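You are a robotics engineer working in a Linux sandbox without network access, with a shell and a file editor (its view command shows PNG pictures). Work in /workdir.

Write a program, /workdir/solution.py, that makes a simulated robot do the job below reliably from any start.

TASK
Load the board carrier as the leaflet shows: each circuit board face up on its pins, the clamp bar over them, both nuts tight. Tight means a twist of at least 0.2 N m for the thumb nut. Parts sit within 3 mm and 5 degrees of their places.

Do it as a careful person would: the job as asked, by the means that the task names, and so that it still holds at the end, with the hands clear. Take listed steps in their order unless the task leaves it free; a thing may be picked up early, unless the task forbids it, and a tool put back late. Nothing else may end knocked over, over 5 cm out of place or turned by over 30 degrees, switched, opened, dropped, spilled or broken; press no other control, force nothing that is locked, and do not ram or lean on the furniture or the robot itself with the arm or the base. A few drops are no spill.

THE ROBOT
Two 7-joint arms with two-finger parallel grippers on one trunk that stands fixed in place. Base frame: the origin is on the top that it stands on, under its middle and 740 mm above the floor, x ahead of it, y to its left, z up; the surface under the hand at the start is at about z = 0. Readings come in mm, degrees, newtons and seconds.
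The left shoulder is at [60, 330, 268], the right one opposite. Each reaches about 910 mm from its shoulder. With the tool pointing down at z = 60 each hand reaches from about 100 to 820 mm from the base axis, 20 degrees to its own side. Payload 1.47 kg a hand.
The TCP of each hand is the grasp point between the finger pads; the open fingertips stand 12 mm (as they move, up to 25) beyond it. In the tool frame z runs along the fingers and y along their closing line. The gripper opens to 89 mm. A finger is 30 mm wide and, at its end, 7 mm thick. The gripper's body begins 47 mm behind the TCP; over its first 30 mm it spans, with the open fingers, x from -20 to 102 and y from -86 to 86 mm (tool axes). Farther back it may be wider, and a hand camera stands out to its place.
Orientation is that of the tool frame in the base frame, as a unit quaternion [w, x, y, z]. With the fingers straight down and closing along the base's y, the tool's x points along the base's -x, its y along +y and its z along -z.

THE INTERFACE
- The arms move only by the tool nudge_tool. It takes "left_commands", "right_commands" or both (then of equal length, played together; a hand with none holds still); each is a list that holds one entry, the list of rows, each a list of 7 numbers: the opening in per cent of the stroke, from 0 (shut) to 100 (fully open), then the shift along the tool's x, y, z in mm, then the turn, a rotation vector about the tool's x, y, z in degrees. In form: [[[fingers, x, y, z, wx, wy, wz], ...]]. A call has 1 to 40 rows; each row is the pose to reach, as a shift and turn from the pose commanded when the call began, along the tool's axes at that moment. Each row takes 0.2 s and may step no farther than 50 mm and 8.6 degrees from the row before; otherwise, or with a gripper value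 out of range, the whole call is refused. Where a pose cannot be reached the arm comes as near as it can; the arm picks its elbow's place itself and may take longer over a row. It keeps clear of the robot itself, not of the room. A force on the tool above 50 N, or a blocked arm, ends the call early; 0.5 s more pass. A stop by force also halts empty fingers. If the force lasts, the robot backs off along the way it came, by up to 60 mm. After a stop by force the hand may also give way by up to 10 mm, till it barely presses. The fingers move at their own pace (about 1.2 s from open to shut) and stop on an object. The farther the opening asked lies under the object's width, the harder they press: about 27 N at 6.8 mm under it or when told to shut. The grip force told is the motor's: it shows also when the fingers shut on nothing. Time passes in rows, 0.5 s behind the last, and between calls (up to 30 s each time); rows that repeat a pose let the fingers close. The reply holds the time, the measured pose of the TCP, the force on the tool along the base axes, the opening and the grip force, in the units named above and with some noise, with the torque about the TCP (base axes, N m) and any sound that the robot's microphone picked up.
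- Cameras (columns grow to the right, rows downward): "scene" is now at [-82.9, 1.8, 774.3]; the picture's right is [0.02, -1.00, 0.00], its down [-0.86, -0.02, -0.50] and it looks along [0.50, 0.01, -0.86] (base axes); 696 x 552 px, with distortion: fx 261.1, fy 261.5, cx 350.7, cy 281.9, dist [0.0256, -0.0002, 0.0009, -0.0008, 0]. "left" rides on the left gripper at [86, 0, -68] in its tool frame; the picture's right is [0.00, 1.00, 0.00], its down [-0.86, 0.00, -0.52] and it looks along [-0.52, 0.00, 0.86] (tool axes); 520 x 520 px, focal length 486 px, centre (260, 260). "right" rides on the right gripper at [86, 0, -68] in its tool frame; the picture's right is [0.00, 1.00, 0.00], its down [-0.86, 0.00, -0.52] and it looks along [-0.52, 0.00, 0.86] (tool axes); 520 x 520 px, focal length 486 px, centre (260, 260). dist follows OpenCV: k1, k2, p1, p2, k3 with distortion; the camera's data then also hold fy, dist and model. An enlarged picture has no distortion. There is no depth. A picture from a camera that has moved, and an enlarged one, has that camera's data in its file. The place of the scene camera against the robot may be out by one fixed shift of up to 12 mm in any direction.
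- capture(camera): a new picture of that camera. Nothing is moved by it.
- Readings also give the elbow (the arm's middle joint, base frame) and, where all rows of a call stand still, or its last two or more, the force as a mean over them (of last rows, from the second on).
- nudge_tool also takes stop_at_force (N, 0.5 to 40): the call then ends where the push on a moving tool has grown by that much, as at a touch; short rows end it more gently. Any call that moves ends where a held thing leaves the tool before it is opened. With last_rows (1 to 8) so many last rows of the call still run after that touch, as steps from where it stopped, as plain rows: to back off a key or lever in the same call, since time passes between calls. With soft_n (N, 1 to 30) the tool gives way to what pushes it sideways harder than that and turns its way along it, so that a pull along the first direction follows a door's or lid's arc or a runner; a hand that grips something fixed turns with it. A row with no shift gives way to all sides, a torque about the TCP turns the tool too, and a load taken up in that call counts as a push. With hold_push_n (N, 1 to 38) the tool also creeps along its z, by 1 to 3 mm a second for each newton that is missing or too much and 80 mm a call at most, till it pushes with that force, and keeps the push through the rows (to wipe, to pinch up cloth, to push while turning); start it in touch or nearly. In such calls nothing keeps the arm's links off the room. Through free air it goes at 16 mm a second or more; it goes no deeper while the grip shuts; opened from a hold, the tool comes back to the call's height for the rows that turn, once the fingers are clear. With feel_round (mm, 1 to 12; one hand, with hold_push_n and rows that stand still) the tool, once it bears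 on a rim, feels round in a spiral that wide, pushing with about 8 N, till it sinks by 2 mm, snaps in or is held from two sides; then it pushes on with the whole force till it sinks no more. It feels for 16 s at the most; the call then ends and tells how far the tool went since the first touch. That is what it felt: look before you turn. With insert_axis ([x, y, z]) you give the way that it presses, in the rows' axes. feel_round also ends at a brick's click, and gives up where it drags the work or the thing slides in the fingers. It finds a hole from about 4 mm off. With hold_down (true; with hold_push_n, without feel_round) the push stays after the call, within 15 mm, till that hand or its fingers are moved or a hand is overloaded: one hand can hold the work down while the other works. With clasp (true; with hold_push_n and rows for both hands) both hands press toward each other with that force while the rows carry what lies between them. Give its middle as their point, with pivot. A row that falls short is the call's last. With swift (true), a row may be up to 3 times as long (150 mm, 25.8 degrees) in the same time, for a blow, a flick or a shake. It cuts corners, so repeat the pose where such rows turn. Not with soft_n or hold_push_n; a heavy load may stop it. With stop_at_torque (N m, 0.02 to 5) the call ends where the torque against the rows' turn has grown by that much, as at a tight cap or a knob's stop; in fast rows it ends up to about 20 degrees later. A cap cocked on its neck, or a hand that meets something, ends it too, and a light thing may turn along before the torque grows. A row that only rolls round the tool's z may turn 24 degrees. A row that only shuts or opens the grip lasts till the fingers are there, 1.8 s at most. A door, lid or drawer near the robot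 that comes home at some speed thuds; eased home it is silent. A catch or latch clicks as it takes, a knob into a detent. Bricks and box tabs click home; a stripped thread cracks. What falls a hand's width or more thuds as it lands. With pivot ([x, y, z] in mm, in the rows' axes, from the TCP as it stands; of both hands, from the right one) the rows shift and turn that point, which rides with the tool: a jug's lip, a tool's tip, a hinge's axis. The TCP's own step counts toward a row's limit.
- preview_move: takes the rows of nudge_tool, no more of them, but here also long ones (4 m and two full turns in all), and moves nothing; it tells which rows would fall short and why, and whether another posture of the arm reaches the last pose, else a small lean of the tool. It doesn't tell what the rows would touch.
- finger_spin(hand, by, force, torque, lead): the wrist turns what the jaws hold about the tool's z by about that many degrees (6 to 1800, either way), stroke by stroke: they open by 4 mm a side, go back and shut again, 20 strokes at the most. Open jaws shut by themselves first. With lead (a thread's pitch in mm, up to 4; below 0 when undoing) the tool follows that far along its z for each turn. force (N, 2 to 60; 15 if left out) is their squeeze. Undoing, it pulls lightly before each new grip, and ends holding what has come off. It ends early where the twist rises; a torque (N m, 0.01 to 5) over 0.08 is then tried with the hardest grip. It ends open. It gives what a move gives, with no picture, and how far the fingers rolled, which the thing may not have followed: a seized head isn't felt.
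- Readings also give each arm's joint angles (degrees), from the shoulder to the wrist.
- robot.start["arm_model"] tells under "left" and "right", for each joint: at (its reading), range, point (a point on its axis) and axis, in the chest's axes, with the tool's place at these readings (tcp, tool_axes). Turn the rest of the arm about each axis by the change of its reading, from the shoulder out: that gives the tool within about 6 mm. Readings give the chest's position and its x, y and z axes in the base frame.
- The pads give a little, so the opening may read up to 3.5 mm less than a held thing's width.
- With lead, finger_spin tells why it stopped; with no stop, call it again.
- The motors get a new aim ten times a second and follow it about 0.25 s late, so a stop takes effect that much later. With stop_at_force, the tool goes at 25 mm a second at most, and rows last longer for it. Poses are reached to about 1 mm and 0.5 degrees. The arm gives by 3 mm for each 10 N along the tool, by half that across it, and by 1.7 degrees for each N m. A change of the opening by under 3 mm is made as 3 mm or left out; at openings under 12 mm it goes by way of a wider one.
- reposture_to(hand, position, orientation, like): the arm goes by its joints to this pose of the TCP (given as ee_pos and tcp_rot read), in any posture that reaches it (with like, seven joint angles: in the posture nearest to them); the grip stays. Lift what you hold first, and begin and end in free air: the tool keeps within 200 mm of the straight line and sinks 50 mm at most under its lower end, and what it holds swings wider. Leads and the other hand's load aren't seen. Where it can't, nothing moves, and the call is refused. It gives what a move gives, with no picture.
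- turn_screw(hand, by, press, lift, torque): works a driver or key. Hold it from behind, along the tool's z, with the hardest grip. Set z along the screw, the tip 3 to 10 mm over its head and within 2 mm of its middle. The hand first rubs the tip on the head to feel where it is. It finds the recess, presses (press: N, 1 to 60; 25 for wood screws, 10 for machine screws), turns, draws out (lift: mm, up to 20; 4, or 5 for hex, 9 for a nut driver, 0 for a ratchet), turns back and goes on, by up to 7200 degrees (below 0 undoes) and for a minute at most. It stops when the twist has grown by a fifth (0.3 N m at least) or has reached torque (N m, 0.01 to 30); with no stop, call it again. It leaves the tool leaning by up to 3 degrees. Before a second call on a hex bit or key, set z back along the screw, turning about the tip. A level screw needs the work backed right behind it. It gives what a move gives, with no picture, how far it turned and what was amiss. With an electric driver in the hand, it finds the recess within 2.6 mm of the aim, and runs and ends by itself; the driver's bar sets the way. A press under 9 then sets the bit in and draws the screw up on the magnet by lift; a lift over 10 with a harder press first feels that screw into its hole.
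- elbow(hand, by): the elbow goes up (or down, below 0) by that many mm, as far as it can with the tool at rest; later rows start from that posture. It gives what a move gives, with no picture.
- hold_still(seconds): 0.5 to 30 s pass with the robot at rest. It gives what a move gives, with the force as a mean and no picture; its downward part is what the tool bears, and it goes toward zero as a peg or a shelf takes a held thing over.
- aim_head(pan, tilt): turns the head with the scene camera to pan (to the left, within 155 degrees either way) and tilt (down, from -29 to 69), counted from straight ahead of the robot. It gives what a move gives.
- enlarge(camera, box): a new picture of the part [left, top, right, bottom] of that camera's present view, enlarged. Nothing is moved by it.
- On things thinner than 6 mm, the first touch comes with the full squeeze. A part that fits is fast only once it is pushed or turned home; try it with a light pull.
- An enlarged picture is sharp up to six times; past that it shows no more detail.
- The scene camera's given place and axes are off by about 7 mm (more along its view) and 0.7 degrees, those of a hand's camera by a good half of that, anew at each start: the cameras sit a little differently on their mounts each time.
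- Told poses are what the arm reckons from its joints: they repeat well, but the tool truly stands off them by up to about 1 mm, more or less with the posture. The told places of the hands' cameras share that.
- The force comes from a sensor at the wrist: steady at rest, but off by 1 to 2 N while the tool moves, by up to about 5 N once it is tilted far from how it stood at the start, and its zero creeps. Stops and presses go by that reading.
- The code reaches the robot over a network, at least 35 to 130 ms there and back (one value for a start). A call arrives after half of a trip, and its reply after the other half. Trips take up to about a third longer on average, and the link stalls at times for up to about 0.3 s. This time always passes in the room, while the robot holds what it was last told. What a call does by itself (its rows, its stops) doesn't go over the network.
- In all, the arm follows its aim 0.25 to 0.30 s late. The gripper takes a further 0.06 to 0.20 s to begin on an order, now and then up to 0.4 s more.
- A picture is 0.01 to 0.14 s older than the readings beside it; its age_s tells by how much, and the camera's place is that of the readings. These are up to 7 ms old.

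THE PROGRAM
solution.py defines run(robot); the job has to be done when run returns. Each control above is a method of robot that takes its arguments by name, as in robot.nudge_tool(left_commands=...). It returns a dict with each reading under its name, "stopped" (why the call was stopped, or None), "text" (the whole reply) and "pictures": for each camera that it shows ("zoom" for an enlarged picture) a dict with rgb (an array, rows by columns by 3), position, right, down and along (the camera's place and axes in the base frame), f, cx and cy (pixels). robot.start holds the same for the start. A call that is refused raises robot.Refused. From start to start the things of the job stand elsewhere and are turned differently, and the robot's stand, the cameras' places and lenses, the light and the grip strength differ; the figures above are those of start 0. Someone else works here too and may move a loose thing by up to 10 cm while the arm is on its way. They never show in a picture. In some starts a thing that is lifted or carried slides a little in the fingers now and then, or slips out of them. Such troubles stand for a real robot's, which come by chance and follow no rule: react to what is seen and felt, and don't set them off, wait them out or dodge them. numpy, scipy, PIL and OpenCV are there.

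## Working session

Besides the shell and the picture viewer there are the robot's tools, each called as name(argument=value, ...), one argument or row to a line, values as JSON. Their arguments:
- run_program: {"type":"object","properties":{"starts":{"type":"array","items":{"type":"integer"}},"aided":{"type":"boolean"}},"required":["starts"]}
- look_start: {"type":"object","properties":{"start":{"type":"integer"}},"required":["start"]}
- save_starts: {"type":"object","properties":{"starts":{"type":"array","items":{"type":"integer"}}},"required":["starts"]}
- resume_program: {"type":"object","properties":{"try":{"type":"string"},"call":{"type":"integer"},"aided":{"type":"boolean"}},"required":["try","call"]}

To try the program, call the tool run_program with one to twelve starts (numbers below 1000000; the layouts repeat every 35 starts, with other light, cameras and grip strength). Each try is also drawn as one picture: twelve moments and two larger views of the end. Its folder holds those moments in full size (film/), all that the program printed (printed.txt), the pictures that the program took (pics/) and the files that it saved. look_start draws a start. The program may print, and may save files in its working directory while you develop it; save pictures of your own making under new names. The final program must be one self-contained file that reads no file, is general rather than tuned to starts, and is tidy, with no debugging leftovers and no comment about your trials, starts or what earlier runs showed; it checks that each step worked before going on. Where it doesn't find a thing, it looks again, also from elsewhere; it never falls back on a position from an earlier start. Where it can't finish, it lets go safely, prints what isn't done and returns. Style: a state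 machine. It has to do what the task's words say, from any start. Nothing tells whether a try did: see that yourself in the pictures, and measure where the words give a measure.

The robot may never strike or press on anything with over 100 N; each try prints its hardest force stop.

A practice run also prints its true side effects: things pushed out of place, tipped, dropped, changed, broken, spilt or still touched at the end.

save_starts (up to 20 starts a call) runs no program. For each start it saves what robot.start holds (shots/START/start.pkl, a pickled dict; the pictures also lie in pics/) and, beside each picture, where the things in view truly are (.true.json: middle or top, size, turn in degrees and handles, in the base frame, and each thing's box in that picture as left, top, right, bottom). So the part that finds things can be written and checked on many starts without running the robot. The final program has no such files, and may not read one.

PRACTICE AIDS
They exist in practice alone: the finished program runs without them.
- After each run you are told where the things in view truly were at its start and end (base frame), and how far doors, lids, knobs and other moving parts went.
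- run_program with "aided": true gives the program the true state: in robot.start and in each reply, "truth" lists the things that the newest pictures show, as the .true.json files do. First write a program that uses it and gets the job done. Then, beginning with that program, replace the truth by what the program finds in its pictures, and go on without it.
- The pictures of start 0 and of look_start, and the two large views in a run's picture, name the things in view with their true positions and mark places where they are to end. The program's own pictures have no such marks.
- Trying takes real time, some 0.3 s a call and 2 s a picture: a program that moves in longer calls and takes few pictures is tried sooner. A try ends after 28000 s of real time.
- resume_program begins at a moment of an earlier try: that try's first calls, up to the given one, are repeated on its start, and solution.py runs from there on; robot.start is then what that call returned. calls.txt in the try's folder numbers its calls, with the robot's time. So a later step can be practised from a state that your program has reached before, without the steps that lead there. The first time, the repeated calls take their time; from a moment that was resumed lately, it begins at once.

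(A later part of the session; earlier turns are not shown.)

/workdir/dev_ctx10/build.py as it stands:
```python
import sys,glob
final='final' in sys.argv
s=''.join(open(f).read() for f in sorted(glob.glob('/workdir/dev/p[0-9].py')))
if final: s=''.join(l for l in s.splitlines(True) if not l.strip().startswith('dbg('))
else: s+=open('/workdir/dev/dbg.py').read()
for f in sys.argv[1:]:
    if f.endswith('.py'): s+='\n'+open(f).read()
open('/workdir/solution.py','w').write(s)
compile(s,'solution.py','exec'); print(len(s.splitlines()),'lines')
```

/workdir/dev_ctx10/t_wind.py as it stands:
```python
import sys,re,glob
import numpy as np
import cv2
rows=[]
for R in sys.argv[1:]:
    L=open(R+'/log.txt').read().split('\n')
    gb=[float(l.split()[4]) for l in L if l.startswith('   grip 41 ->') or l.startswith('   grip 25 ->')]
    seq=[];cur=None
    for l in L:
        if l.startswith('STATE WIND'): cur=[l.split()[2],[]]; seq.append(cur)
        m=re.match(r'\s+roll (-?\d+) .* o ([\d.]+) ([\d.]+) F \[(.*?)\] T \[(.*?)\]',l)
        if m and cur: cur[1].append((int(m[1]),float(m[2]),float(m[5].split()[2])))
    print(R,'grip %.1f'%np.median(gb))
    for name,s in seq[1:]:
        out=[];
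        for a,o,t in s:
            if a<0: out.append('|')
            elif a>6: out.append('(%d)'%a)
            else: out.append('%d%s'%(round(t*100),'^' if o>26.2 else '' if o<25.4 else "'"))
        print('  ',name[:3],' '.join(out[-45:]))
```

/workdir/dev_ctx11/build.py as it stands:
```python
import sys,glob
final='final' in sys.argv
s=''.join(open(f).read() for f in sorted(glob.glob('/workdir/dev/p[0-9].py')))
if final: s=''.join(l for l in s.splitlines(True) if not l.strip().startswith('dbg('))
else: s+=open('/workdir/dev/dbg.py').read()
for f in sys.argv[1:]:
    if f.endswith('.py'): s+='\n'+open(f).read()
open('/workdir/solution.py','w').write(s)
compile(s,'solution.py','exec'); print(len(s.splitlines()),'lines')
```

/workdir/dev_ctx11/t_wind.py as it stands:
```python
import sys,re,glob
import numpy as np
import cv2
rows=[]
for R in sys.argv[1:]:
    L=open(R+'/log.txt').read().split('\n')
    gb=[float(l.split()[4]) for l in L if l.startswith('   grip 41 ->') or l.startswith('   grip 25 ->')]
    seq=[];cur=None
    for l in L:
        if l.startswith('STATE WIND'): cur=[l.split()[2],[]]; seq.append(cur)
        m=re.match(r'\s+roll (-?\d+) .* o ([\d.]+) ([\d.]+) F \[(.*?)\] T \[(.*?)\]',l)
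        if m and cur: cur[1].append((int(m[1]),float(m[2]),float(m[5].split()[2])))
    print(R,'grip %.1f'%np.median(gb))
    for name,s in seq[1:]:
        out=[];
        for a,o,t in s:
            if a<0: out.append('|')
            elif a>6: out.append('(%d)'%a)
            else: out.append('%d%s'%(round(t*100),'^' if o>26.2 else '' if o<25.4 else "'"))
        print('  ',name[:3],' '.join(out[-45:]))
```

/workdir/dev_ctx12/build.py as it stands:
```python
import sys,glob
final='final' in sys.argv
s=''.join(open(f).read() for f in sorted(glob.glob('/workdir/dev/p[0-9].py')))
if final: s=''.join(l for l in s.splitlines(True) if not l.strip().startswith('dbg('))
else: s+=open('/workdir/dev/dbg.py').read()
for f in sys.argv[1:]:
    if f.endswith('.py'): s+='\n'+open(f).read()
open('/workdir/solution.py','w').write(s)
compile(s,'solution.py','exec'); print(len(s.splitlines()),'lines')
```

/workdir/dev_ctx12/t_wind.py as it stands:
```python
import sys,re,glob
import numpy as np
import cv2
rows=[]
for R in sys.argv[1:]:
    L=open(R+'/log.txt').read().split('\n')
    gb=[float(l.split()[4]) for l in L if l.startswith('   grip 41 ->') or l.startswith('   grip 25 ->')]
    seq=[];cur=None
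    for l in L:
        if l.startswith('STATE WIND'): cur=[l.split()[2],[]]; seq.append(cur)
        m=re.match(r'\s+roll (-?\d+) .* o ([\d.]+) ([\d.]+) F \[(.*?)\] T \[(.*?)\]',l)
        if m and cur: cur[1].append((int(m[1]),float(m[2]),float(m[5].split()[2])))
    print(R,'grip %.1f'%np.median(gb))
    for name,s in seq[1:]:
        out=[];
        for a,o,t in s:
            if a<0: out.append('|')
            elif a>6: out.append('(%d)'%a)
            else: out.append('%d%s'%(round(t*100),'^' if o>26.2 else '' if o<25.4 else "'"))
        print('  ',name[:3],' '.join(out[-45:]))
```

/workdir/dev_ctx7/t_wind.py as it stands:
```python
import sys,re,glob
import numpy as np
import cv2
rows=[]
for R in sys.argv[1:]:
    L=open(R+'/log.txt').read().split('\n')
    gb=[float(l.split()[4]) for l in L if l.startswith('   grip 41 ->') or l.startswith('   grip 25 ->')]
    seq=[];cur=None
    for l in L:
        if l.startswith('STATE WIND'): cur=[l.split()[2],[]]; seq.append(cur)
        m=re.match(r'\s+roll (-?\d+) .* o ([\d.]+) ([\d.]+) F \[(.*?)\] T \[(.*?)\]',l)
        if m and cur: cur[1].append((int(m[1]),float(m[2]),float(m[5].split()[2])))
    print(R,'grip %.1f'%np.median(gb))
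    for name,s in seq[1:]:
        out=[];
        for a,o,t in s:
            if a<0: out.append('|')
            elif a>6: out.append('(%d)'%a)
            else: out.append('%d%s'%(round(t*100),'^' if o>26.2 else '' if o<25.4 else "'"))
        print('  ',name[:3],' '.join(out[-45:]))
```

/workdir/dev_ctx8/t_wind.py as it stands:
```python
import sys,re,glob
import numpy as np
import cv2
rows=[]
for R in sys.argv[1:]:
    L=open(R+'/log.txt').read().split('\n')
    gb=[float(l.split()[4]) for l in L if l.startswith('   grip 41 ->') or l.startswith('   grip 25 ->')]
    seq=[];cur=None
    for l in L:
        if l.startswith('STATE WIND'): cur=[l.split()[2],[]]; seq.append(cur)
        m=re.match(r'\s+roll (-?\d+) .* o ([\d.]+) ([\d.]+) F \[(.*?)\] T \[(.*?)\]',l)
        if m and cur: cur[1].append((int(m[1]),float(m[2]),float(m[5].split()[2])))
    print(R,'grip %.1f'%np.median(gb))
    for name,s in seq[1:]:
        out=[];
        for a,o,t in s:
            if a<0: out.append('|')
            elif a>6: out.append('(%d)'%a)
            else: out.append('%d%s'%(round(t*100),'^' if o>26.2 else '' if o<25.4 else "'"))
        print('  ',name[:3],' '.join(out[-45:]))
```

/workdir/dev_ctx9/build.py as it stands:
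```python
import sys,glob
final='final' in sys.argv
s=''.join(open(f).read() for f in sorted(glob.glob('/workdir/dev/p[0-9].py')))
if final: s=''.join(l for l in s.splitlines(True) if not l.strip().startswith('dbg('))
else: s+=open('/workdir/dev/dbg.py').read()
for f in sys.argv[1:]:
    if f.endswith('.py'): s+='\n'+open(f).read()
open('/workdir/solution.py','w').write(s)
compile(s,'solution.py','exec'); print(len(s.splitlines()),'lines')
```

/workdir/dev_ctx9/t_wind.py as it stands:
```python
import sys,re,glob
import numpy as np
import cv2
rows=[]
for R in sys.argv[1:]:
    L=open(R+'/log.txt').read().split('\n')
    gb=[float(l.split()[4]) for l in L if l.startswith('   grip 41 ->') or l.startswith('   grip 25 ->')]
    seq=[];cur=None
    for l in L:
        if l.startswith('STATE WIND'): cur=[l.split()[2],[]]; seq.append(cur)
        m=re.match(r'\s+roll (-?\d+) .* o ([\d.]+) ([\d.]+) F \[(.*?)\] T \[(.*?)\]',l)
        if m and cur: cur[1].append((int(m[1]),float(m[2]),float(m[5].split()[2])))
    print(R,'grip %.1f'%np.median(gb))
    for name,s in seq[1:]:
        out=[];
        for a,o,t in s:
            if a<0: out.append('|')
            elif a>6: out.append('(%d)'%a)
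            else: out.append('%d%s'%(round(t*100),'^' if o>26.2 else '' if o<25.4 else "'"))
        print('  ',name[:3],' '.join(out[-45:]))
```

run_program(
  starts=[350,351,354,375,356,357,361,365,366,371,379,382],
)

```text
start 350: the program ran to its end; ended at 636 s after 391 calls; force stops 0; side effects: none; picture: runs/051_start350/film.png
truly, at the start (base frame, mm): board carrier middle [325.0, -30.0, 20.0], turned -81.0 degrees; narrow circuit board middle [352.0, 340.0, 16.0], turned -68.0 degrees; large circuit board middle [384.0, -288.0, 16.0], turned -117.0 degrees; small circuit board middle [263.0, 305.0, 16.0], turned -68.0 degrees; square circuit board middle [383.0, 262.0, 16.0], turned -68.0 degrees; square circuit board middle [469.0, -331.0, 16.0], turned 63.0 degrees; narrow circuit board middle [345.0, -362.0, 16.0], turned 63.0 degrees; large circuit board middle [294.0, 227.0, 16.0], turned 112.0 degrees; small circuit board middle [431.0, -406.0, 16.0], turned 63.0 degrees; clamp bar middle [473.0, -31.0, 6.0], turned -91.0 degrees; thumb nut middle [532.0, 242.0, 9.0], turned 94.0 degrees; thumb nut middle [523.0, -158.0, 9.0], turned -129.0 degrees; board rest middle [323.0, 284.0, 8.0], turned -68.0 degrees; leaflet middle [662.0, -39.0, 133.0], turned -91.0 degrees; board rest middle [407.0, -347.0, 8.0], turned -117.0 degrees
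truly, at the end (base frame, mm): board carrier middle [325.0, -30.0, 20.0], turned -81.0 degrees; narrow circuit board middle [351.0, 84.0, 22.0], turned -81.0 degrees; large circuit board middle [362.0, 15.0, 22.0], turned -80.0 degrees; small circuit board middle [362.0, -56.0, 22.0], turned -81.0 degrees; square circuit board middle [374.0, -125.0, 22.0], turned -81.0 degrees; square circuit board middle [276.0, 64.0, 22.0], turned 99.0 degrees; narrow circuit board middle [277.0, -7.0, 22.0], turned 99.0 degrees; large circuit board middle [288.0, -76.0, 22.0], turned 99.0 degrees; small circuit board middle [310.0, -143.0, 22.0], turned 99.0 degrees; clamp bar middle [325.0, -30.0, 29.0], turned -81.0 degrees; thumb nut middle [301.0, 114.0, 43.0], turned 127.0 degrees; thumb nut middle [349.0, -174.0, 43.0], turned -79.0 degrees
verify: the first nut isn't in its seat
The carrier is loaded.

start 351: the program ran to its end; ended at 688 s after 411 calls; force stops 0; side effects: none; picture: runs/051_start351/film.png
truly, at the start (base frame, mm): board carrier middle [303.0, -35.0, 20.0], turned 77.0 degrees; narrow circuit board middle [381.0, 338.0, 16.0], turned -86.0 degrees; large circuit board middle [211.0, -280.0, 16.0], turned -91.0 degrees; small circuit board middle [285.0, 331.0, 16.0], turned -86.0 degrees; square circuit board middle [387.0, 254.0, 16.0], turned -86.0 degrees; square circuit board middle [307.0, -283.0, 16.0], turned 89.0 degrees; narrow circuit board middle [209.0, -364.0, 16.0], turned 89.0 degrees; large circuit board middle [291.0, 247.0, 16.0], turned 94.0 degrees; small circuit board middle [305.0, -367.0, 16.0], turned 89.0 degrees; clamp bar middle [463.0, -53.0, 6.0], turned -89.0 degrees; thumb nut middle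 [516.0, -99.0, 9.0], turned 78.0 degrees; thumb nut middle [498.0, -366.0, 9.0], turned 175.0 degrees; board rest middle [336.0, 293.0, 8.0], turned -86.0 degrees; board rest middle [258.0, -323.0, 8.0], turned -91.0 degrees; leaflet middle [668.0, 1.0, 133.0], turned -91.0 degrees
truly, at the end (base frame, mm): board carrier middle [303.0, -35.0, 20.0], turned 77.0 degrees; narrow circuit board middle [235.0, -131.0, 22.0], turned 77.0 degrees; large circuit board middle [251.0, -63.0, 22.0], turned 77.0 degrees; small circuit board middle [278.0, 3.0, 22.0], turned 77.0 degrees; square circuit board middle [294.0, 71.0, 22.0], turned 77.0 degrees; square circuit board middle [312.0, -141.0, 22.0], turned -103.0 degrees; narrow circuit board middle [339.0, -75.0, 22.0], turned -103.0 degrees; large circuit board middle [355.0, -7.0, 22.0], turned -103.0 degrees; small circuit board middle [360.0, 64.0, 22.0], turned -103.0 degrees; clamp bar middle [303.0, -34.0, 29.0], turned -103.0 degrees; thumb nut middle [337.0, 107.0, 43.0], turned 121.0 degrees; thumb nut middle [269.0, -177.0, 44.0], turned -29.0 degrees
carry: the right arm was stopped: stopped (right hand): the held thing left the tool; the commanded pose is now the measured one
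The carrier is loaded.

start 354: the program ran to its end; ended at 684 s after 415 calls; force stops 0; side effects: none; picture: runs/051_start354/film.png
truly, at the start (base frame, mm): board carrier middle [291.0, 188.0, 20.0], turned -87.0 degrees; narrow circuit board middle [433.0, 544.0, 16.0], turned -91.0 degrees; large circuit board middle [203.0, -67.0, 16.0], turned -124.0 degrees; small circuit board middle [337.0, 546.0, 16.0], turned -91.0 degrees; square circuit board middle [431.0, 460.0, 16.0], turned -91.0 degrees; square circuit board middle [282.0, -122.0, 16.0], turned 56.0 degrees; narrow circuit board middle [155.0, -137.0, 16.0], turned 56.0 degrees; large circuit board middle [335.0, 462.0, 16.0], turned 89.0 degrees; small circuit board middle [234.0, -191.0, 16.0], turned 56.0 degrees; clamp bar middle [463.0, 208.0, 6.0], turned -90.0 degrees; thumb nut middle [619.0, 403.0, 9.0], turned 15.0 degrees; thumb nut middle [504.0, -28.0, 9.0], turned 18.0 degrees; board rest middle [384.0, 503.0, 8.0], turned -91.0 degrees; leaflet middle [662.0, 52.0, 133.0], turned -89.0 degrees; board rest middle [219.0, -129.0, 8.0], turned -124.0 degrees
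truly, at the end (base frame, mm): board carrier middle [291.0, 187.0, 20.0], turned -87.0 degrees; narrow circuit board middle [330.0, 298.0, 22.0], turned -87.0 degrees; large circuit board middle [334.0, 229.0, 22.0], turned -87.0 degrees; small circuit board middle [326.0, 158.0, 22.0], turned -87.0 degrees; square circuit board middle [330.0, 88.0, 22.0], turned -87.0 degrees; square circuit board middle [253.0, 287.0, 22.0], turned 93.0 degrees; narrow circuit board middle [246.0, 216.0, 22.0], turned 93.0 degrees; large circuit board middle [250.0, 146.0, 22.0], turned 93.0 degrees; small circuit board middle [264.0, 76.0, 22.0], turned 93.0 degrees; clamp bar middle [292.0, 187.0, 29.0], turned -87.0 degrees; thumb nut middle [284.0, 333.0, 44.0], turned 164.0 degrees; thumb nut middle [299.0, 41.0, 43.0], turned 29.0 degrees
The carrier is loaded.

start 375: the program ran to its end; ended at 609 s after 362 calls; force stops 0; side effects: none; picture: runs/051_start375/film.png
truly, at the start (base frame, mm): board carrier middle [307.0, -76.0, 20.0], turned -76.0 degrees; narrow circuit board middle [374.0, 259.0, 16.0], turned -94.0 degrees; large circuit board middle [205.0, -352.0, 16.0], turned -75.0 degrees; small circuit board middle [278.0, 265.0, 16.0], turned -94.0 degrees; square circuit board middle [369.0, 175.0, 16.0], turned -94.0 degrees; square circuit board middle [297.0, -326.0, 16.0], turned 105.0 degrees; narrow circuit board middle [227.0, -433.0, 16.0], turned 105.0 degrees; large circuit board middle [273.0, 181.0, 16.0], turned 86.0 degrees; small circuit board middle [320.0, -407.0, 16.0], turned 105.0 degrees; clamp bar middle [501.0, -82.0, 6.0], turned -94.0 degrees; thumb nut middle [553.0, 276.0, 9.0], turned 141.0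 degrees; thumb nut middle [500.0, -394.0, 9.0], turned 113.0 degrees; leaflet middle [656.0, -175.0, 133.0], turned -88.0 degrees; board rest middle [262.0, -380.0, 8.0], turned -75.0 degrees; board rest middle [324.0, 220.0, 8.0], turned -94.0 degrees
truly, at the end (base frame, mm): board carrier middle [307.0, -75.0, 20.0], turned -76.0 degrees; narrow circuit board middle [324.0, 41.0, 22.0], turned -76.0 degrees; large circuit board middle [341.0, -27.0, 22.0], turned -76.0 degrees; small circuit board middle [347.0, -97.0, 22.0], turned -76.0 degrees; square circuit board middle [364.0, -166.0, 22.0], turned -76.0 degrees; square circuit board middle [251.0, 15.0, 22.0], turned 104.0 degrees; narrow circuit board middle [257.0, -56.0, 22.0], turned 104.0 degrees; large circuit board middle [274.0, -124.0, 22.0], turned 104.0 degrees; small circuit board middle [301.0, -189.0, 22.0], turned 104.0 degrees; clamp bar middle [308.0, -75.0, 29.0], turned -76.0 degrees; thumb nut middle [272.0, 66.0, 43.0], turned -177.0 degrees; thumb nut middle [342.0, -217.0, 43.0], turned -165.0 degrees; leaflet middle [656.0, -175.0, 133.0], turned -88.0 degrees
The carrier is loaded.

start 356: the program ran to its end; ended at 646 s after 387 calls; force stops 0; side effects: none; picture: runs/051_start356/film.png
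truly, at the start (base frame, mm): board carrier middle [263.0, 35.0, 20.0], turned 146.0 degrees; narrow circuit board middle [410.0, 352.0, 16.0], turned -112.0 degrees; large circuit board middle [276.0, -205.0, 16.0], turned -94.0 degrees; small circuit board middle [321.0, 389.0, 16.0], turned -112.0 degrees; square circuit board middle [378.0, 275.0, 16.0], turned -112.0 degrees; square circuit board middle [371.0, -212.0, 16.0], turned 86.0 degrees; narrow circuit board middle [269.0, -288.0, 16.0], turned 86.0 degrees; large circuit board middle [289.0, 311.0, 16.0], turned 68.0 degrees; small circuit board middle [365.0, -296.0, 16.0], turned 86.0 degrees; clamp bar middle [489.0, -78.0, 6.0], turned 87.0 degrees; thumb nut middle [134.0, 236.0, 9.0], turned -3.0 degrees; thumb nut middle [291.0, -395.0, 9.0], turned 40.0 degrees; board rest middle [349.0, 332.0, 8.0], turned -112.0 degrees; board rest middle [320.0, -250.0, 8.0], turned -94.0 degrees; leaflet middle [636.0, 28.0, 133.0], turned -90.0 degrees
truly, at the end (base frame, mm): board carrier middle [263.0, 35.0, 20.0], turned 146.0 degrees; narrow circuit board middle [329.0, -62.0, 22.0], turned 146.0 degrees; large circuit board middle [271.0, -23.0, 22.0], turned 146.0 degrees; small circuit board middle [219.0, 25.0, 22.0], turned 146.0 degrees; square circuit board middle [160.0, 64.0, 22.0], turned 146.0 degrees; square circuit board middle [365.0, 6.0, 22.0], turned -34.0 degrees; narrow circuit board middle [313.0, 54.0, 22.0], turned -34.0 degrees; large circuit board middle [255.0, 93.0, 22.0], turned -34.0 degrees; small circuit board middle [191.0, 123.0, 22.0], turned -34.0 degrees; clamp bar middle [263.0, 35.0, 29.0], turned 146.0 degrees; thumb nut middle [142.0, 117.0, 43.0],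 turned 144.0 degrees; thumb nut middle [384.0, -46.0, 44.0], turned 178.0 degrees
The carrier is loaded.

start 357: the program ran to its end; ended at 709 s after 414 calls; force stops 0; side effects: none; picture: runs/051_start357/film.png
truly, at the start (base frame, mm): board carrier middle [257.0, 97.0, 20.0], turned 153.0 degrees; narrow circuit board middle [382.0, 402.0, 16.0], turned -90.0 degrees; large circuit board middle [259.0, -200.0, 16.0], turned -70.0 degrees; small circuit board middle [286.0, 402.0, 16.0], turned -90.0 degrees; square circuit board middle [382.0, 318.0, 16.0], turned -90.0 degrees; square circuit board middle [349.0, -167.0, 16.0], turned 110.0 degrees; narrow circuit board middle [287.0, -279.0, 16.0], turned 110.0 degrees; large circuit board middle [286.0, 318.0, 16.0], turned 90.0 degrees; small circuit board middle [378.0, -246.0, 16.0], turned 110.0 degrees; clamp bar middle [490.0, 94.0, 6.0], turned -86.0 degrees; thumb nut middle [538.0, 372.0, 9.0], turned 33.0 degrees; thumb nut middle [534.0, -221.0, 9.0], turned -178.0 degrees; leaflet middle [650.0, 76.0, 133.0], turned -84.0 degrees; board rest middle [318.0, -223.0, 8.0], turned -70.0 degrees; board rest middle [334.0, 360.0, 8.0], turned -90.0 degrees
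truly, at the end (base frame, mm): board carrier middle [257.0, 96.0, 20.0], turned 153.0 degrees; narrow circuit board middle [334.0, 7.0, 22.0], turned 153.0 degrees; large circuit board middle [272.0, 39.0, 22.0], turned 153.0 degrees; small circuit board middle [215.0, 81.0, 22.0], turned 153.0 degrees; square circuit board middle [152.0, 113.0, 22.0], turned 153.0 degrees; square circuit board middle [362.0, 79.0, 22.0], turned -27.0 degrees; narrow circuit board middle [305.0, 121.0, 22.0], turned -27.0 degrees; large circuit board middle [242.0, 153.0, 22.0], turned -27.0 degrees; small circuit board middle [176.0, 175.0, 22.0], turned -27.0 degrees; clamp bar middle [257.0, 96.0, 29.0], turned -27.0 degrees; thumb nut middle [127.0, 163.0, 43.0], turned 21.0 degrees; thumb nut middle [387.0, 29.0, 44.0], turned -21.0 degrees
The carrier is loaded.

start 361: the program ran to its end; ended at 707 s after 404 calls; force stops 0; side effects: none; picture: runs/051_start361/film.png
truly, at the start (base frame, mm): board carrier middle [296.0, 80.0, 20.0], turned -86.0 degrees; narrow circuit board middle [405.0, 399.0, 16.0], turned -86.0 degrees; large circuit board middle [348.0, -218.0, 16.0], turned -69.0 degrees; small circuit board middle [309.0, 392.0, 16.0], turned -86.0 degrees; square circuit board middle [411.0, 315.0, 16.0], turned -86.0 degrees; square circuit board middle [437.0, -183.0, 16.0], turned 111.0 degrees; narrow circuit board middle [378.0, -296.0, 16.0], turned 111.0 degrees; large circuit board middle [316.0, 308.0, 16.0], turned 94.0 degrees; small circuit board middle [468.0, -261.0, 16.0], turned 111.0 degrees; clamp bar middle [495.0, 86.0, 6.0], turned -81.0 degrees; thumb nut middle [336.0, 501.0, 9.0], turned -63.0 degrees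; thumb nut middle [153.0, -249.0, 9.0], turned -84.0 degrees; board rest middle [408.0, -240.0, 8.0], turned -69.0 degrees; board rest middle [360.0, 353.0, 8.0], turned -86.0 degrees; leaflet middle [659.0, 162.0, 133.0], turned -93.0 degrees
truly, at the end (base frame, mm): board carrier middle [296.0, 79.0, 20.0], turned -86.0 degrees; narrow circuit board middle [332.0, 191.0, 22.0], turned -86.0 degrees; large circuit board middle [337.0, 122.0, 22.0], turned -86.0 degrees; small circuit board middle [331.0, 51.0, 22.0], turned -86.0 degrees; square circuit board middle [336.0, -19.0, 22.0], turned -86.0 degrees; square circuit board middle [256.0, 178.0, 22.0], turned 94.0 degrees; narrow circuit board middle [250.0, 107.0, 22.0], turned 94.0 degrees; large circuit board middle [255.0, 37.0, 22.0], turned 94.0 degrees; small circuit board middle [271.0, -32.0, 22.0], turned 94.0 degrees; clamp bar middle [296.0, 80.0, 28.0], turned -86.0 degrees; thumb nut middle [285.0, 225.0, 43.0], turned -59.0 degrees; thumb nut middle [306.0, -66.0, 43.0], turned -54.0 degrees; leaflet middle [659.0, 162.0, 133.0], turned -93.0 degrees
grasp: the second nut has been moved
grasp: the second nut has been moved
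The carrier is loaded.

start 365: the program ran to its end; ended at 660 s after 382 calls; force stops 0; side effects: none; picture: runs/051_start365/film.png
truly, at the start (base frame, mm): board carrier middle [248.0, -21.0, 20.0], turned 55.0 degrees; narrow circuit board middle [341.0, 347.0, 16.0], turned -84.0 degrees; large circuit board middle [321.0, -268.0, 16.0], turned -94.0 degrees; small circuit board middle [245.0, 337.0, 16.0], turned -84.0 degrees; square circuit board middle [349.0, 263.0, 16.0], turned -84.0 degrees; square circuit board middle [417.0, -274.0, 16.0], turned 86.0 degrees; narrow circuit board middle [316.0, -352.0, 16.0], turned 86.0 degrees; large circuit board middle [254.0, 254.0, 16.0], turned 96.0 degrees; small circuit board middle [412.0, -358.0, 16.0], turned 86.0 degrees; clamp bar middle [457.0, -21.0, 6.0], turned -90.0 degrees; thumb nut middle [522.0, -64.0, 9.0], turned -180.0 degrees; thumb nut middle [526.0, -304.0, 9.0], turned -41.0 degrees; board rest middle [297.0, 300.0, 8.0], turned -84.0 degrees; board rest middle [367.0, -313.0, 8.0], turned -94.0 degrees; leaflet middle [658.0, -19.0, 133.0], turned -88.0 degrees
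truly, at the end (base frame, mm): board carrier middle [248.0, -21.0, 20.0], turned 55.0 degrees; narrow circuit board middle [149.0, -86.0, 22.0], turned 55.0 degrees; large circuit board middle [189.0, -28.0, 22.0], turned 55.0 degrees; small circuit board middle [238.0, 23.0, 22.0], turned 55.0 degrees; square circuit board middle [278.0, 81.0, 22.0], turned 55.0 degrees; square circuit board middle [217.0, -123.0, 22.0], turned -125.0 degrees; narrow circuit board middle [266.0, -71.0, 22.0], turned -125.0 degrees; large circuit board middle [306.0, -14.0, 22.0], turned -125.0 degrees; small circuit board middle [337.0, 50.0, 22.0], turned -125.0 degrees; clamp bar middle [248.0, -21.0, 28.0], turned -125.0 degrees; thumb nut middle [331.0, 99.0, 43.0], turned -106.0 degrees; thumb nut middle [164.0, -141.0, 43.0], turned 50.0 degrees
The carrier is loaded.

start 366: the program ran to its end; ended at 716 s after 429 calls; force stops 0; side effects: none; picture: runs/051_start366/film.png
truly, at the start (base frame, mm): board carrier middle [245.0, -29.0, 20.0], turned 86.0 degrees; narrow circuit board middle [284.0, 342.0, 16.0], turned -72.0 degrees; large circuit board middle [321.0, -257.0, 16.0], turned -93.0 degrees; small circuit board middle [193.0, 313.0, 16.0], turned -72.0 degrees; square circuit board middle [310.0, 262.0, 16.0], turned -72.0 degrees; square circuit board middle [417.0, -262.0, 16.0], turned 87.0 degrees; narrow circuit board middle [317.0, -341.0, 16.0], turned 87.0 degrees; large circuit board middle [218.0, 233.0, 16.0], turned 108.0 degrees; small circuit board middle [413.0, -346.0, 16.0], turned 87.0 degrees; clamp bar middle [467.0, 19.0, 6.0], turned -90.0 degrees; thumb nut middle [624.0, 269.0, 9.0], turned -138.0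 degrees; thumb nut middle [544.0, -264.0, 9.0], turned 18.0 degrees; leaflet middle [615.0, 19.0, 133.0], turned -88.0 degrees; board rest middle [367.0, -301.0, 8.0], turned -93.0 degrees; board rest middle [251.0, 287.0, 8.0], turned -72.0 degrees
truly, at the end (base frame, mm): board carrier middle [245.0, -29.0, 20.0], turned 86.0 degrees; narrow circuit board middle [193.0, -134.0, 22.0], turned 86.0 degrees; large circuit board middle [198.0, -65.0, 22.0], turned 86.0 degrees; small circuit board middle [214.0, 4.0, 22.0], turned 86.0 degrees; square circuit board middle [219.0, 75.0, 22.0], turned 86.0 degrees; square circuit board middle [270.0, -132.0, 22.0], turned -94.0 degrees; narrow circuit board middle [286.0, -63.0, 22.0], turned -94.0 degrees; large circuit board middle [292.0, 7.0, 22.0], turned -94.0 degrees; small circuit board middle [285.0, 77.0, 22.0], turned -94.0 degrees; clamp bar middle [245.0, -28.0, 29.0], turned -94.0 degrees; thumb nut middle [255.0, 117.0, 43.0], turned 163.0 degrees; thumb nut middle [234.0, -175.0, 44.0], turned 53.0 degrees
The carrier is loaded.

start 371: the program ran to its end; ended at 682 s after 394 calls; force stops 0; side effects: none; picture: runs/051_start371/film.png
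truly, at the start (base frame, mm): board carrier middle [257.0, -68.0, 20.0], turned 76.0 degrees; narrow circuit board middle [332.0, 268.0, 16.0], turned -100.0 degrees; large circuit board middle [236.0, -340.0, 16.0], turned -78.0 degrees; small circuit board middle [237.0, 285.0, 16.0], turned -100.0 degrees; square circuit board middle [317.0, 186.0, 16.0], turned -100.0 degrees; square circuit board middle [330.0, -320.0, 16.0], turned 102.0 degrees; narrow circuit board middle [254.0, -422.0, 16.0], turned 102.0 degrees; large circuit board middle [223.0, 202.0, 16.0], turned 80.0 degrees; small circuit board middle [348.0, -402.0, 16.0], turned 102.0 degrees; clamp bar middle [430.0, -8.0, 6.0], turned -86.0 degrees; thumb nut middle [550.0, 205.0, 9.0], turned -59.0 degrees; thumb nut middle [451.0, -359.0, 9.0], turned -148.0 degrees; board rest middle [277.0, 235.0, 8.0], turned -100.0 degrees; board rest middle [292.0, -371.0, 8.0], turned -78.0 degrees; leaflet middle [605.0, -75.0, 133.0], turned -90.0 degrees
truly, at the end (base frame, mm): board carrier middle [257.0, -68.0, 20.0], turned 76.0 degrees; narrow circuit board middle [187.0, -163.0, 22.0], turned 76.0 degrees; large circuit board middle [204.0, -95.0, 22.0], turned 75.0 degrees; small circuit board middle [232.0, -30.0, 22.0], turned 75.0 degrees; square circuit board middle [250.0, 38.0, 22.0], turned 75.0 degrees; square circuit board middle [263.0, -174.0, 22.0], turned -105.0 degrees; narrow circuit board middle [291.0, -109.0, 22.0], turned -105.0 degrees; large circuit board middle [309.0, -41.0, 22.0], turned -105.0 degrees; small circuit board middle [316.0, 29.0, 22.0], turned -104.0 degrees; clamp bar middle [256.0, -68.0, 29.0], turned -105.0 degrees; thumb nut middle [293.0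, 73.0, 43.0], turned -79.0 degrees; thumb nut middle [220.0, -210.0, 43.0], turned -18.0 degrees; leaflet middle [605.0, -75.0, 133.0], turned -90.0 degrees
The carrier is loaded.

start 379: the program ran to its end; ended at 695 s after 416 calls; force stops 0; side effects: none; picture: runs/051_start379/film.png
truly, at the start (base frame, mm): board carrier middle [203.0, -30.0, 20.0], turned 73.0 degrees; narrow circuit board middle [376.0, 341.0, 16.0], turned -78.0 degrees; large circuit board middle [308.0, -290.0, 16.0], turned -113.0 degrees; small circuit board middle [282.0, 321.0, 16.0], turned -78.0 degrees; square circuit board middle [394.0, 259.0, 16.0], turned -78.0 degrees; square circuit board middle [396.0, -327.0, 16.0], turned 67.0 degrees; narrow circuit board middle [275.0, -368.0, 16.0], turned 67.0 degrees; large circuit board middle [300.0, 239.0, 16.0], turned 102.0 degrees; small circuit board middle [364.0, -405.0, 16.0], turned 67.0 degrees; clamp bar middle [428.0, -7.0, 6.0], turned -79.0 degrees; thumb nut middle [536.0, -69.0, 9.0], turned -68.0 degrees; thumb nut middle [512.0, -210.0, 9.0], turned -63.0 degrees; board rest middle [338.0, 290.0, 8.0], turned -78.0 degrees; leaflet middle [667.0, -9.0, 133.0], turned -90.0 degrees; board rest middle [336.0, -347.0, 8.0], turned -113.0 degrees
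truly, at the end (base frame, mm): board carrier middle [203.0, -30.0, 20.0], turned 73.0 degrees; narrow circuit board middle [128.0, -121.0, 22.0], turned 73.0 degrees; large circuit board middle [149.0, -54.0, 22.0], turned 72.0 degrees; small circuit board middle [181.0, 9.0, 22.0], turned 73.0 degrees; square circuit board middle [201.0, 76.0, 22.0], turned 72.0 degrees; square circuit board middle [204.0, -136.0, 22.0], turned -107.0 degrees; narrow circuit board middle [235.0, -73.0, 22.0], turned -108.0 degrees; large circuit board middle [257.0, -6.0, 22.0], turned -107.0 degrees; small circuit board middle [267.0, 64.0, 22.0], turned -108.0 degrees; clamp bar middle [203.0, -29.0, 29.0], turned -107.0 degrees; thumb nut middle [246.0, 109.0, 43.0], turned 3.0 degrees; thumb nut middle [159.0, -169.0, 44.0], turned 57.0 degrees
The carrier is loaded.

start 382: the program ran to its end; ended at 689 s after 401 calls; force stops 0; side effects: none; picture: runs/051_start382/film.png
truly, at the start (base frame, mm): board carrier middle [216.0, 25.0, 20.0], turned -110.0 degrees; narrow circuit board middle [367.0, 357.0, 16.0], turned -87.0 degrees; large circuit board middle [321.0, -248.0, 16.0], turned -114.0 degrees; small circuit board middle [271.0, 351.0, 16.0], turned -87.0 degrees; square circuit board middle [372.0, 273.0, 16.0], turned -87.0 degrees; square circuit board middle [408.0, -287.0, 16.0], turned 66.0 degrees; narrow circuit board middle [287.0, -325.0, 16.0], turned 66.0 degrees; large circuit board middle [276.0, 268.0, 16.0], turned 93.0 degrees; small circuit board middle [374.0, -363.0, 16.0], turned 66.0 degrees; clamp bar middle [501.0, -41.0, 6.0], turned 89.0 degrees; thumb nut middle [157.0, 350.0, 9.0], turned 0.0 degrees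; thumb nut middle [393.0, -62.0, 9.0], turned 14.0 degrees; board rest middle [322.0, 312.0, 8.0], turned -87.0 degrees; leaflet middle [645.0, -29.0, 133.0], turned -89.0 degrees; board rest middle [347.0, -306.0, 8.0], turned -114.0 degrees
truly, at the end (base frame, mm): board carrier middle [215.0, 25.0, 20.0], turned -110.0 degrees; narrow circuit board middle [294.0, 111.0, 22.0], turned -110.0 degrees; large circuit board middle [270.0, 46.0, 22.0], turned -110.0 degrees; small circuit board middle [236.0, -16.0, 22.0], turned -110.0 degrees; square circuit board middle [212.0, -82.0, 22.0], turned -110.0 degrees; square circuit board middle [219.0, 131.0, 22.0], turned 70.0 degrees; narrow circuit board middle [185.0, 69.0, 22.0], turned 70.0 degrees; large circuit board middle [160.0, 3.0, 22.0], turned 70.0 degrees; small circuit board middle [147.0, -66.0, 22.0], turned 70.0 degrees; clamp bar middle [215.0, 24.0, 29.0], turned 70.0 degrees; thumb nut middle [266.0, 162.0, 43.0], turned 32.0 degrees; thumb nut middle [165.0, -113.0, 44.0], turned 39.0 degrees
grasp: the first nut isn't between the fingers
The carrier is loaded.
```

```bash
cd /workdir && python dev/t_wind.py runs/051_* 2>/dev/null | sed 's/([0-9]*) | //g' | cut -c1-220
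```

```text
runs/051_start350 grip nan
   fir (290) (290) (201)
   sec (63) 15^
   fir 3' 3' 2' 3' 3' (75) 4^ 8^ 6^ 5^ 9^ 7^ 8^ 8^ 6^ 10^ 14^ 10^ 17^ 8^ 10^ 19^ 12^ 21^ 18^ 11^ 10^ 1' 12 14 13 18 11 36 27 43 31 36 50
   sec 33^ 26^ 11^ 9^ 1' 28 41' 29^
runs/051_start351 grip nan
   sec (260) (285) (285) (285) (285) (285) (285) (25) 4 6 6 13
   fir (216) -4^ 5^ 9^ 3^ 0^ 10^ 8^ 8^ 7^ 12^ 8^ 12^ 5^ | -5 4 7 11 11 11 -1 12 10 9 14 17 8 17 18 6 19 25 27 29 29 11 26 15 17 37 23 46
   sec 14^ 6^ -3' 17 43'
runs/051_start354 grip nan
   sec (212) 5 2 2 1 1 (44) 35
   fir 9 11 9 11 9 10 11 10 11 12 15 12 12 13 11 11 15 15 16 17 16 16 16 17 | 20^ 13^ 8^ -4 24 20 18 30 15 21 27 31 28 26 33 25 33 47 46 52
   sec 42' 36^
runs/051_start356 grip nan
   sec (290) (290) (290) (102) 8 11
   fir -1' 4' 4' 2' 3 (273) 7^ 7^ 9^ 12^ | 8^ -1' 11 7 10 13 12 16 15 17 18 18 14 15 20 22 16 26 33 33 24 17' 17'
   sec -10' 32 32' 32^
runs/051_start357 grip nan
   sec (136) 14^
   fir 1^ 1^ 4^ 1^ 2^ (255) (67) 4^ 3^ 6^ 4^ 5^ 10^ 2^ 6^ 2^ -1' 3 8 12 6 8 11 10 12 11 13 14 14 18 19 22 20 18 23'
   sec -4^ -9' 5 24' 26^
runs/051_start361 grip nan
   sec (275) (290) (290) (290) (290) (290) (290) (40) 2' -4 8 11
   fir 2^ 4^ 3^ 2^ 2^ (245) 2^ 1' 3 3 2 (116) 7 12 12 6 8 21 30 36 31 41 16 36 45
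   sec 36 39' 37^
runs/051_start365 grip nan
   sec (270) (285) (285) (285) (285) (285) (285) -12^ 10^
   fir -1 -1 -2 -1 0 (123) 12^ 8^ 11^ 11^ 15^ 19^ 17^ 19^ 19^ 17^ 3' 9 13 26 31 35 46
   sec 19^ 23^ 8^ -9^ 0 44 31' 38^
runs/051_start366 grip nan
   sec (265) (285) (285) (285) (285) (285) (285) (37) 0 5 8 10
   fir 7^ 6^ 6^ 4^ 12^ 11^ 8^ 7^ 6^ -1' 3 13 10 12 13 7 8 9 10 16 20 19 14 24 20 9 13 12 13 28 22 | 6^ 2^ -5' 15 15 16 17 27 25 35 26 34 20'
   sec 19^ 19^ 2^ 6^ -10' 22 29' 25^
runs/051_start371 grip nan
   sec (65) 19
   fir -1^ -1^ 1^ 1^ 1^ (255) (53) 5 8 9 6 9 7 9 10 12 9 14 14 15 19 25 12 15 22 30 40 40 22'
   sec 33^ 25^
runs/051_start375 grip nan
   sec (290) (285) (290) (285) (290) (290) (49) 21^
   fir 2 0 2 3 5 (202) 7' 9' 9' 9' 12' 12' 14' 16' 17' 13' 14' 22' 27' 30' 25' 27' | -5^ -6' 16 22 33 36 26 34 44 31'
   sec 18 41' 27^
runs/051_start379 grip nan
   sec (275) (290) (290) (290) (290) (290) (290) (28) 4 7 10
   fir 2 8 8 10 8 3 4 11 7 | 8^ 8^ 7^ 11^ 10^ 11^ 12^ 10^ 13^ 11^ 24^ 13^ 1^ -4' 14 12 18 14 13 27 20 12 20 20 18 35 30 | 10^ 6^ -5' 27 37 39' 35^
   sec 50
runs/051_start382 grip nan
   sec (87) 17
   fir 3^ 3^ 3^ 5^ 6^ (255) -2^ 6^ 12^ 9^ 7^ 6^ 11^ 5^ 13^ 12^ 15^ 19^ 15^ 12^ 21^ 6^ 10' 0 11 24 9 32 32 36 32 39 29 39 54
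   sec 21^ 3^ -12' 39 41'
```

```bash
cd /workdir && python dev/build.py final && python dev/lint.py; wc solution.py; diff -r dev dev_ctx12 | head
```

```text
1858 lines
unused local outline camera
False 1858
 1858 11300 93910 solution.py
```

```bash
cd /workdir && cat dev/t_wind.py; grep -n "FIRM\|def " dev/p4.py | head -150
```

```text
import sys,re,glob
import numpy as np
import cv2
rows=[]
for R in sys.argv[1:]:
    L=open(R+'/log.txt').read().split('\n')
    gb=[float(l.split()[4]) for l in L if l.startswith('   grip 41 ->') or l.startswith('   grip 25 ->')]
    seq=[];cur=None
    for l in L:
        if l.startswith('STATE WIND'): cur=[l.split()[2],[]]; seq.append(cur)
        m=re.match(r'\s+roll (-?\d+) .* o ([\d.]+) ([\d.]+) F \[(.*?)\] T \[(.*?)\]',l)
        if m and cur: cur[1].append((int(m[1]),float(m[2]),float(m[5].split()[2])))
    print(R,'grip %.1f'%np.median(gb))
    for name,s in seq[1:]:
        out=[];
        for a,o,t in s:
            if a<0: out.append('|')
            elif a>6: out.append('(%d)'%a)
            else: out.append('%d%s'%(round(t*100),'^' if o>26.2 else '' if o<25.4 else "'"))
        print('  ',name[:3],' '.join(out[-45:]))
64:SNUG, FIRM, TIGHT = 0.1, 0.23, 0.45     # N m
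80:    def opening(self):
99:    def shape(self):
103:    def handling(self):
106:    def note(self, place, form):
110:    def grip(self, way, ground):
132:    def press(self, way):
139:    def load(self, in_hand):
145:    def alike(self, pose):
149:    def off(self, pose, other):
155:def visit(pose, aside):
184:    def __init__(self, robot):
200:    def run(self):
213:    def seat(self, part):
216:    def carrier_shape(self):
219:    def ground(self):
234:    def photograph(self):
247:    def survey(self):
271:    def turn_post_away(self):
279:    def map_room(self):
288:    def calibrate(self):
306:    def calibrate_hand(self):
332:    def bench(self):
337:    def leaflet_body(self):
342:    def locate(self):
370:    def review(self):
381:    def candidates(self, view, near, radius):
403:    def sight(self, view, near, radius):
429:    def hunt(self):
451:    def doubt(self, why):
459:    def choose(self):
470:    def on_stud(self, pose):
474:    def stroke_cost(self, arm, width, posture):
478:    def plan_delivery(self, arm, in_hand, width, goal, near):
489:    def staging_place(self):
492:    def grips(self):
504:    def onward_cost(self, arm, grip, posture):
515:    def plan_pick(self):
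534:    def approach(self):
558:    def way_out(self):
573:    def drag(self):
588:    def grasp(self):
618:    def is_gripped(self):
621:    def squeeze(self):
627:    def let_go(self):
634:    def bring(self, goal):
642:    def lower(self, goal, entry):
653:    def measure_hold(self, view):
669:    def measure_carrier(self, view):
676:    def carry(self):
680:    def insert(self):
710:    def set_down(self, goal):
716:    def stage(self):
721:    def clear_spots(self):
732:    def plan_tipping(self):
753:    def turn_over(self):
767:    def is_seated(self, view):
779:    def verify(self):
789:    def regrip(self):
798:    def screw(self, limit, target):
821:            if twists[-1] >= target or (arm.opening > narrowest + 1 and max(twists[-5:]) > FIRM):
827:    def wind(self):
846:    def is_carrying(self):
849:    def withdraw(self):
861:    def recover(self):
870:    def put_back(self):
880:    def finish(self):
894:def run(robot):
```

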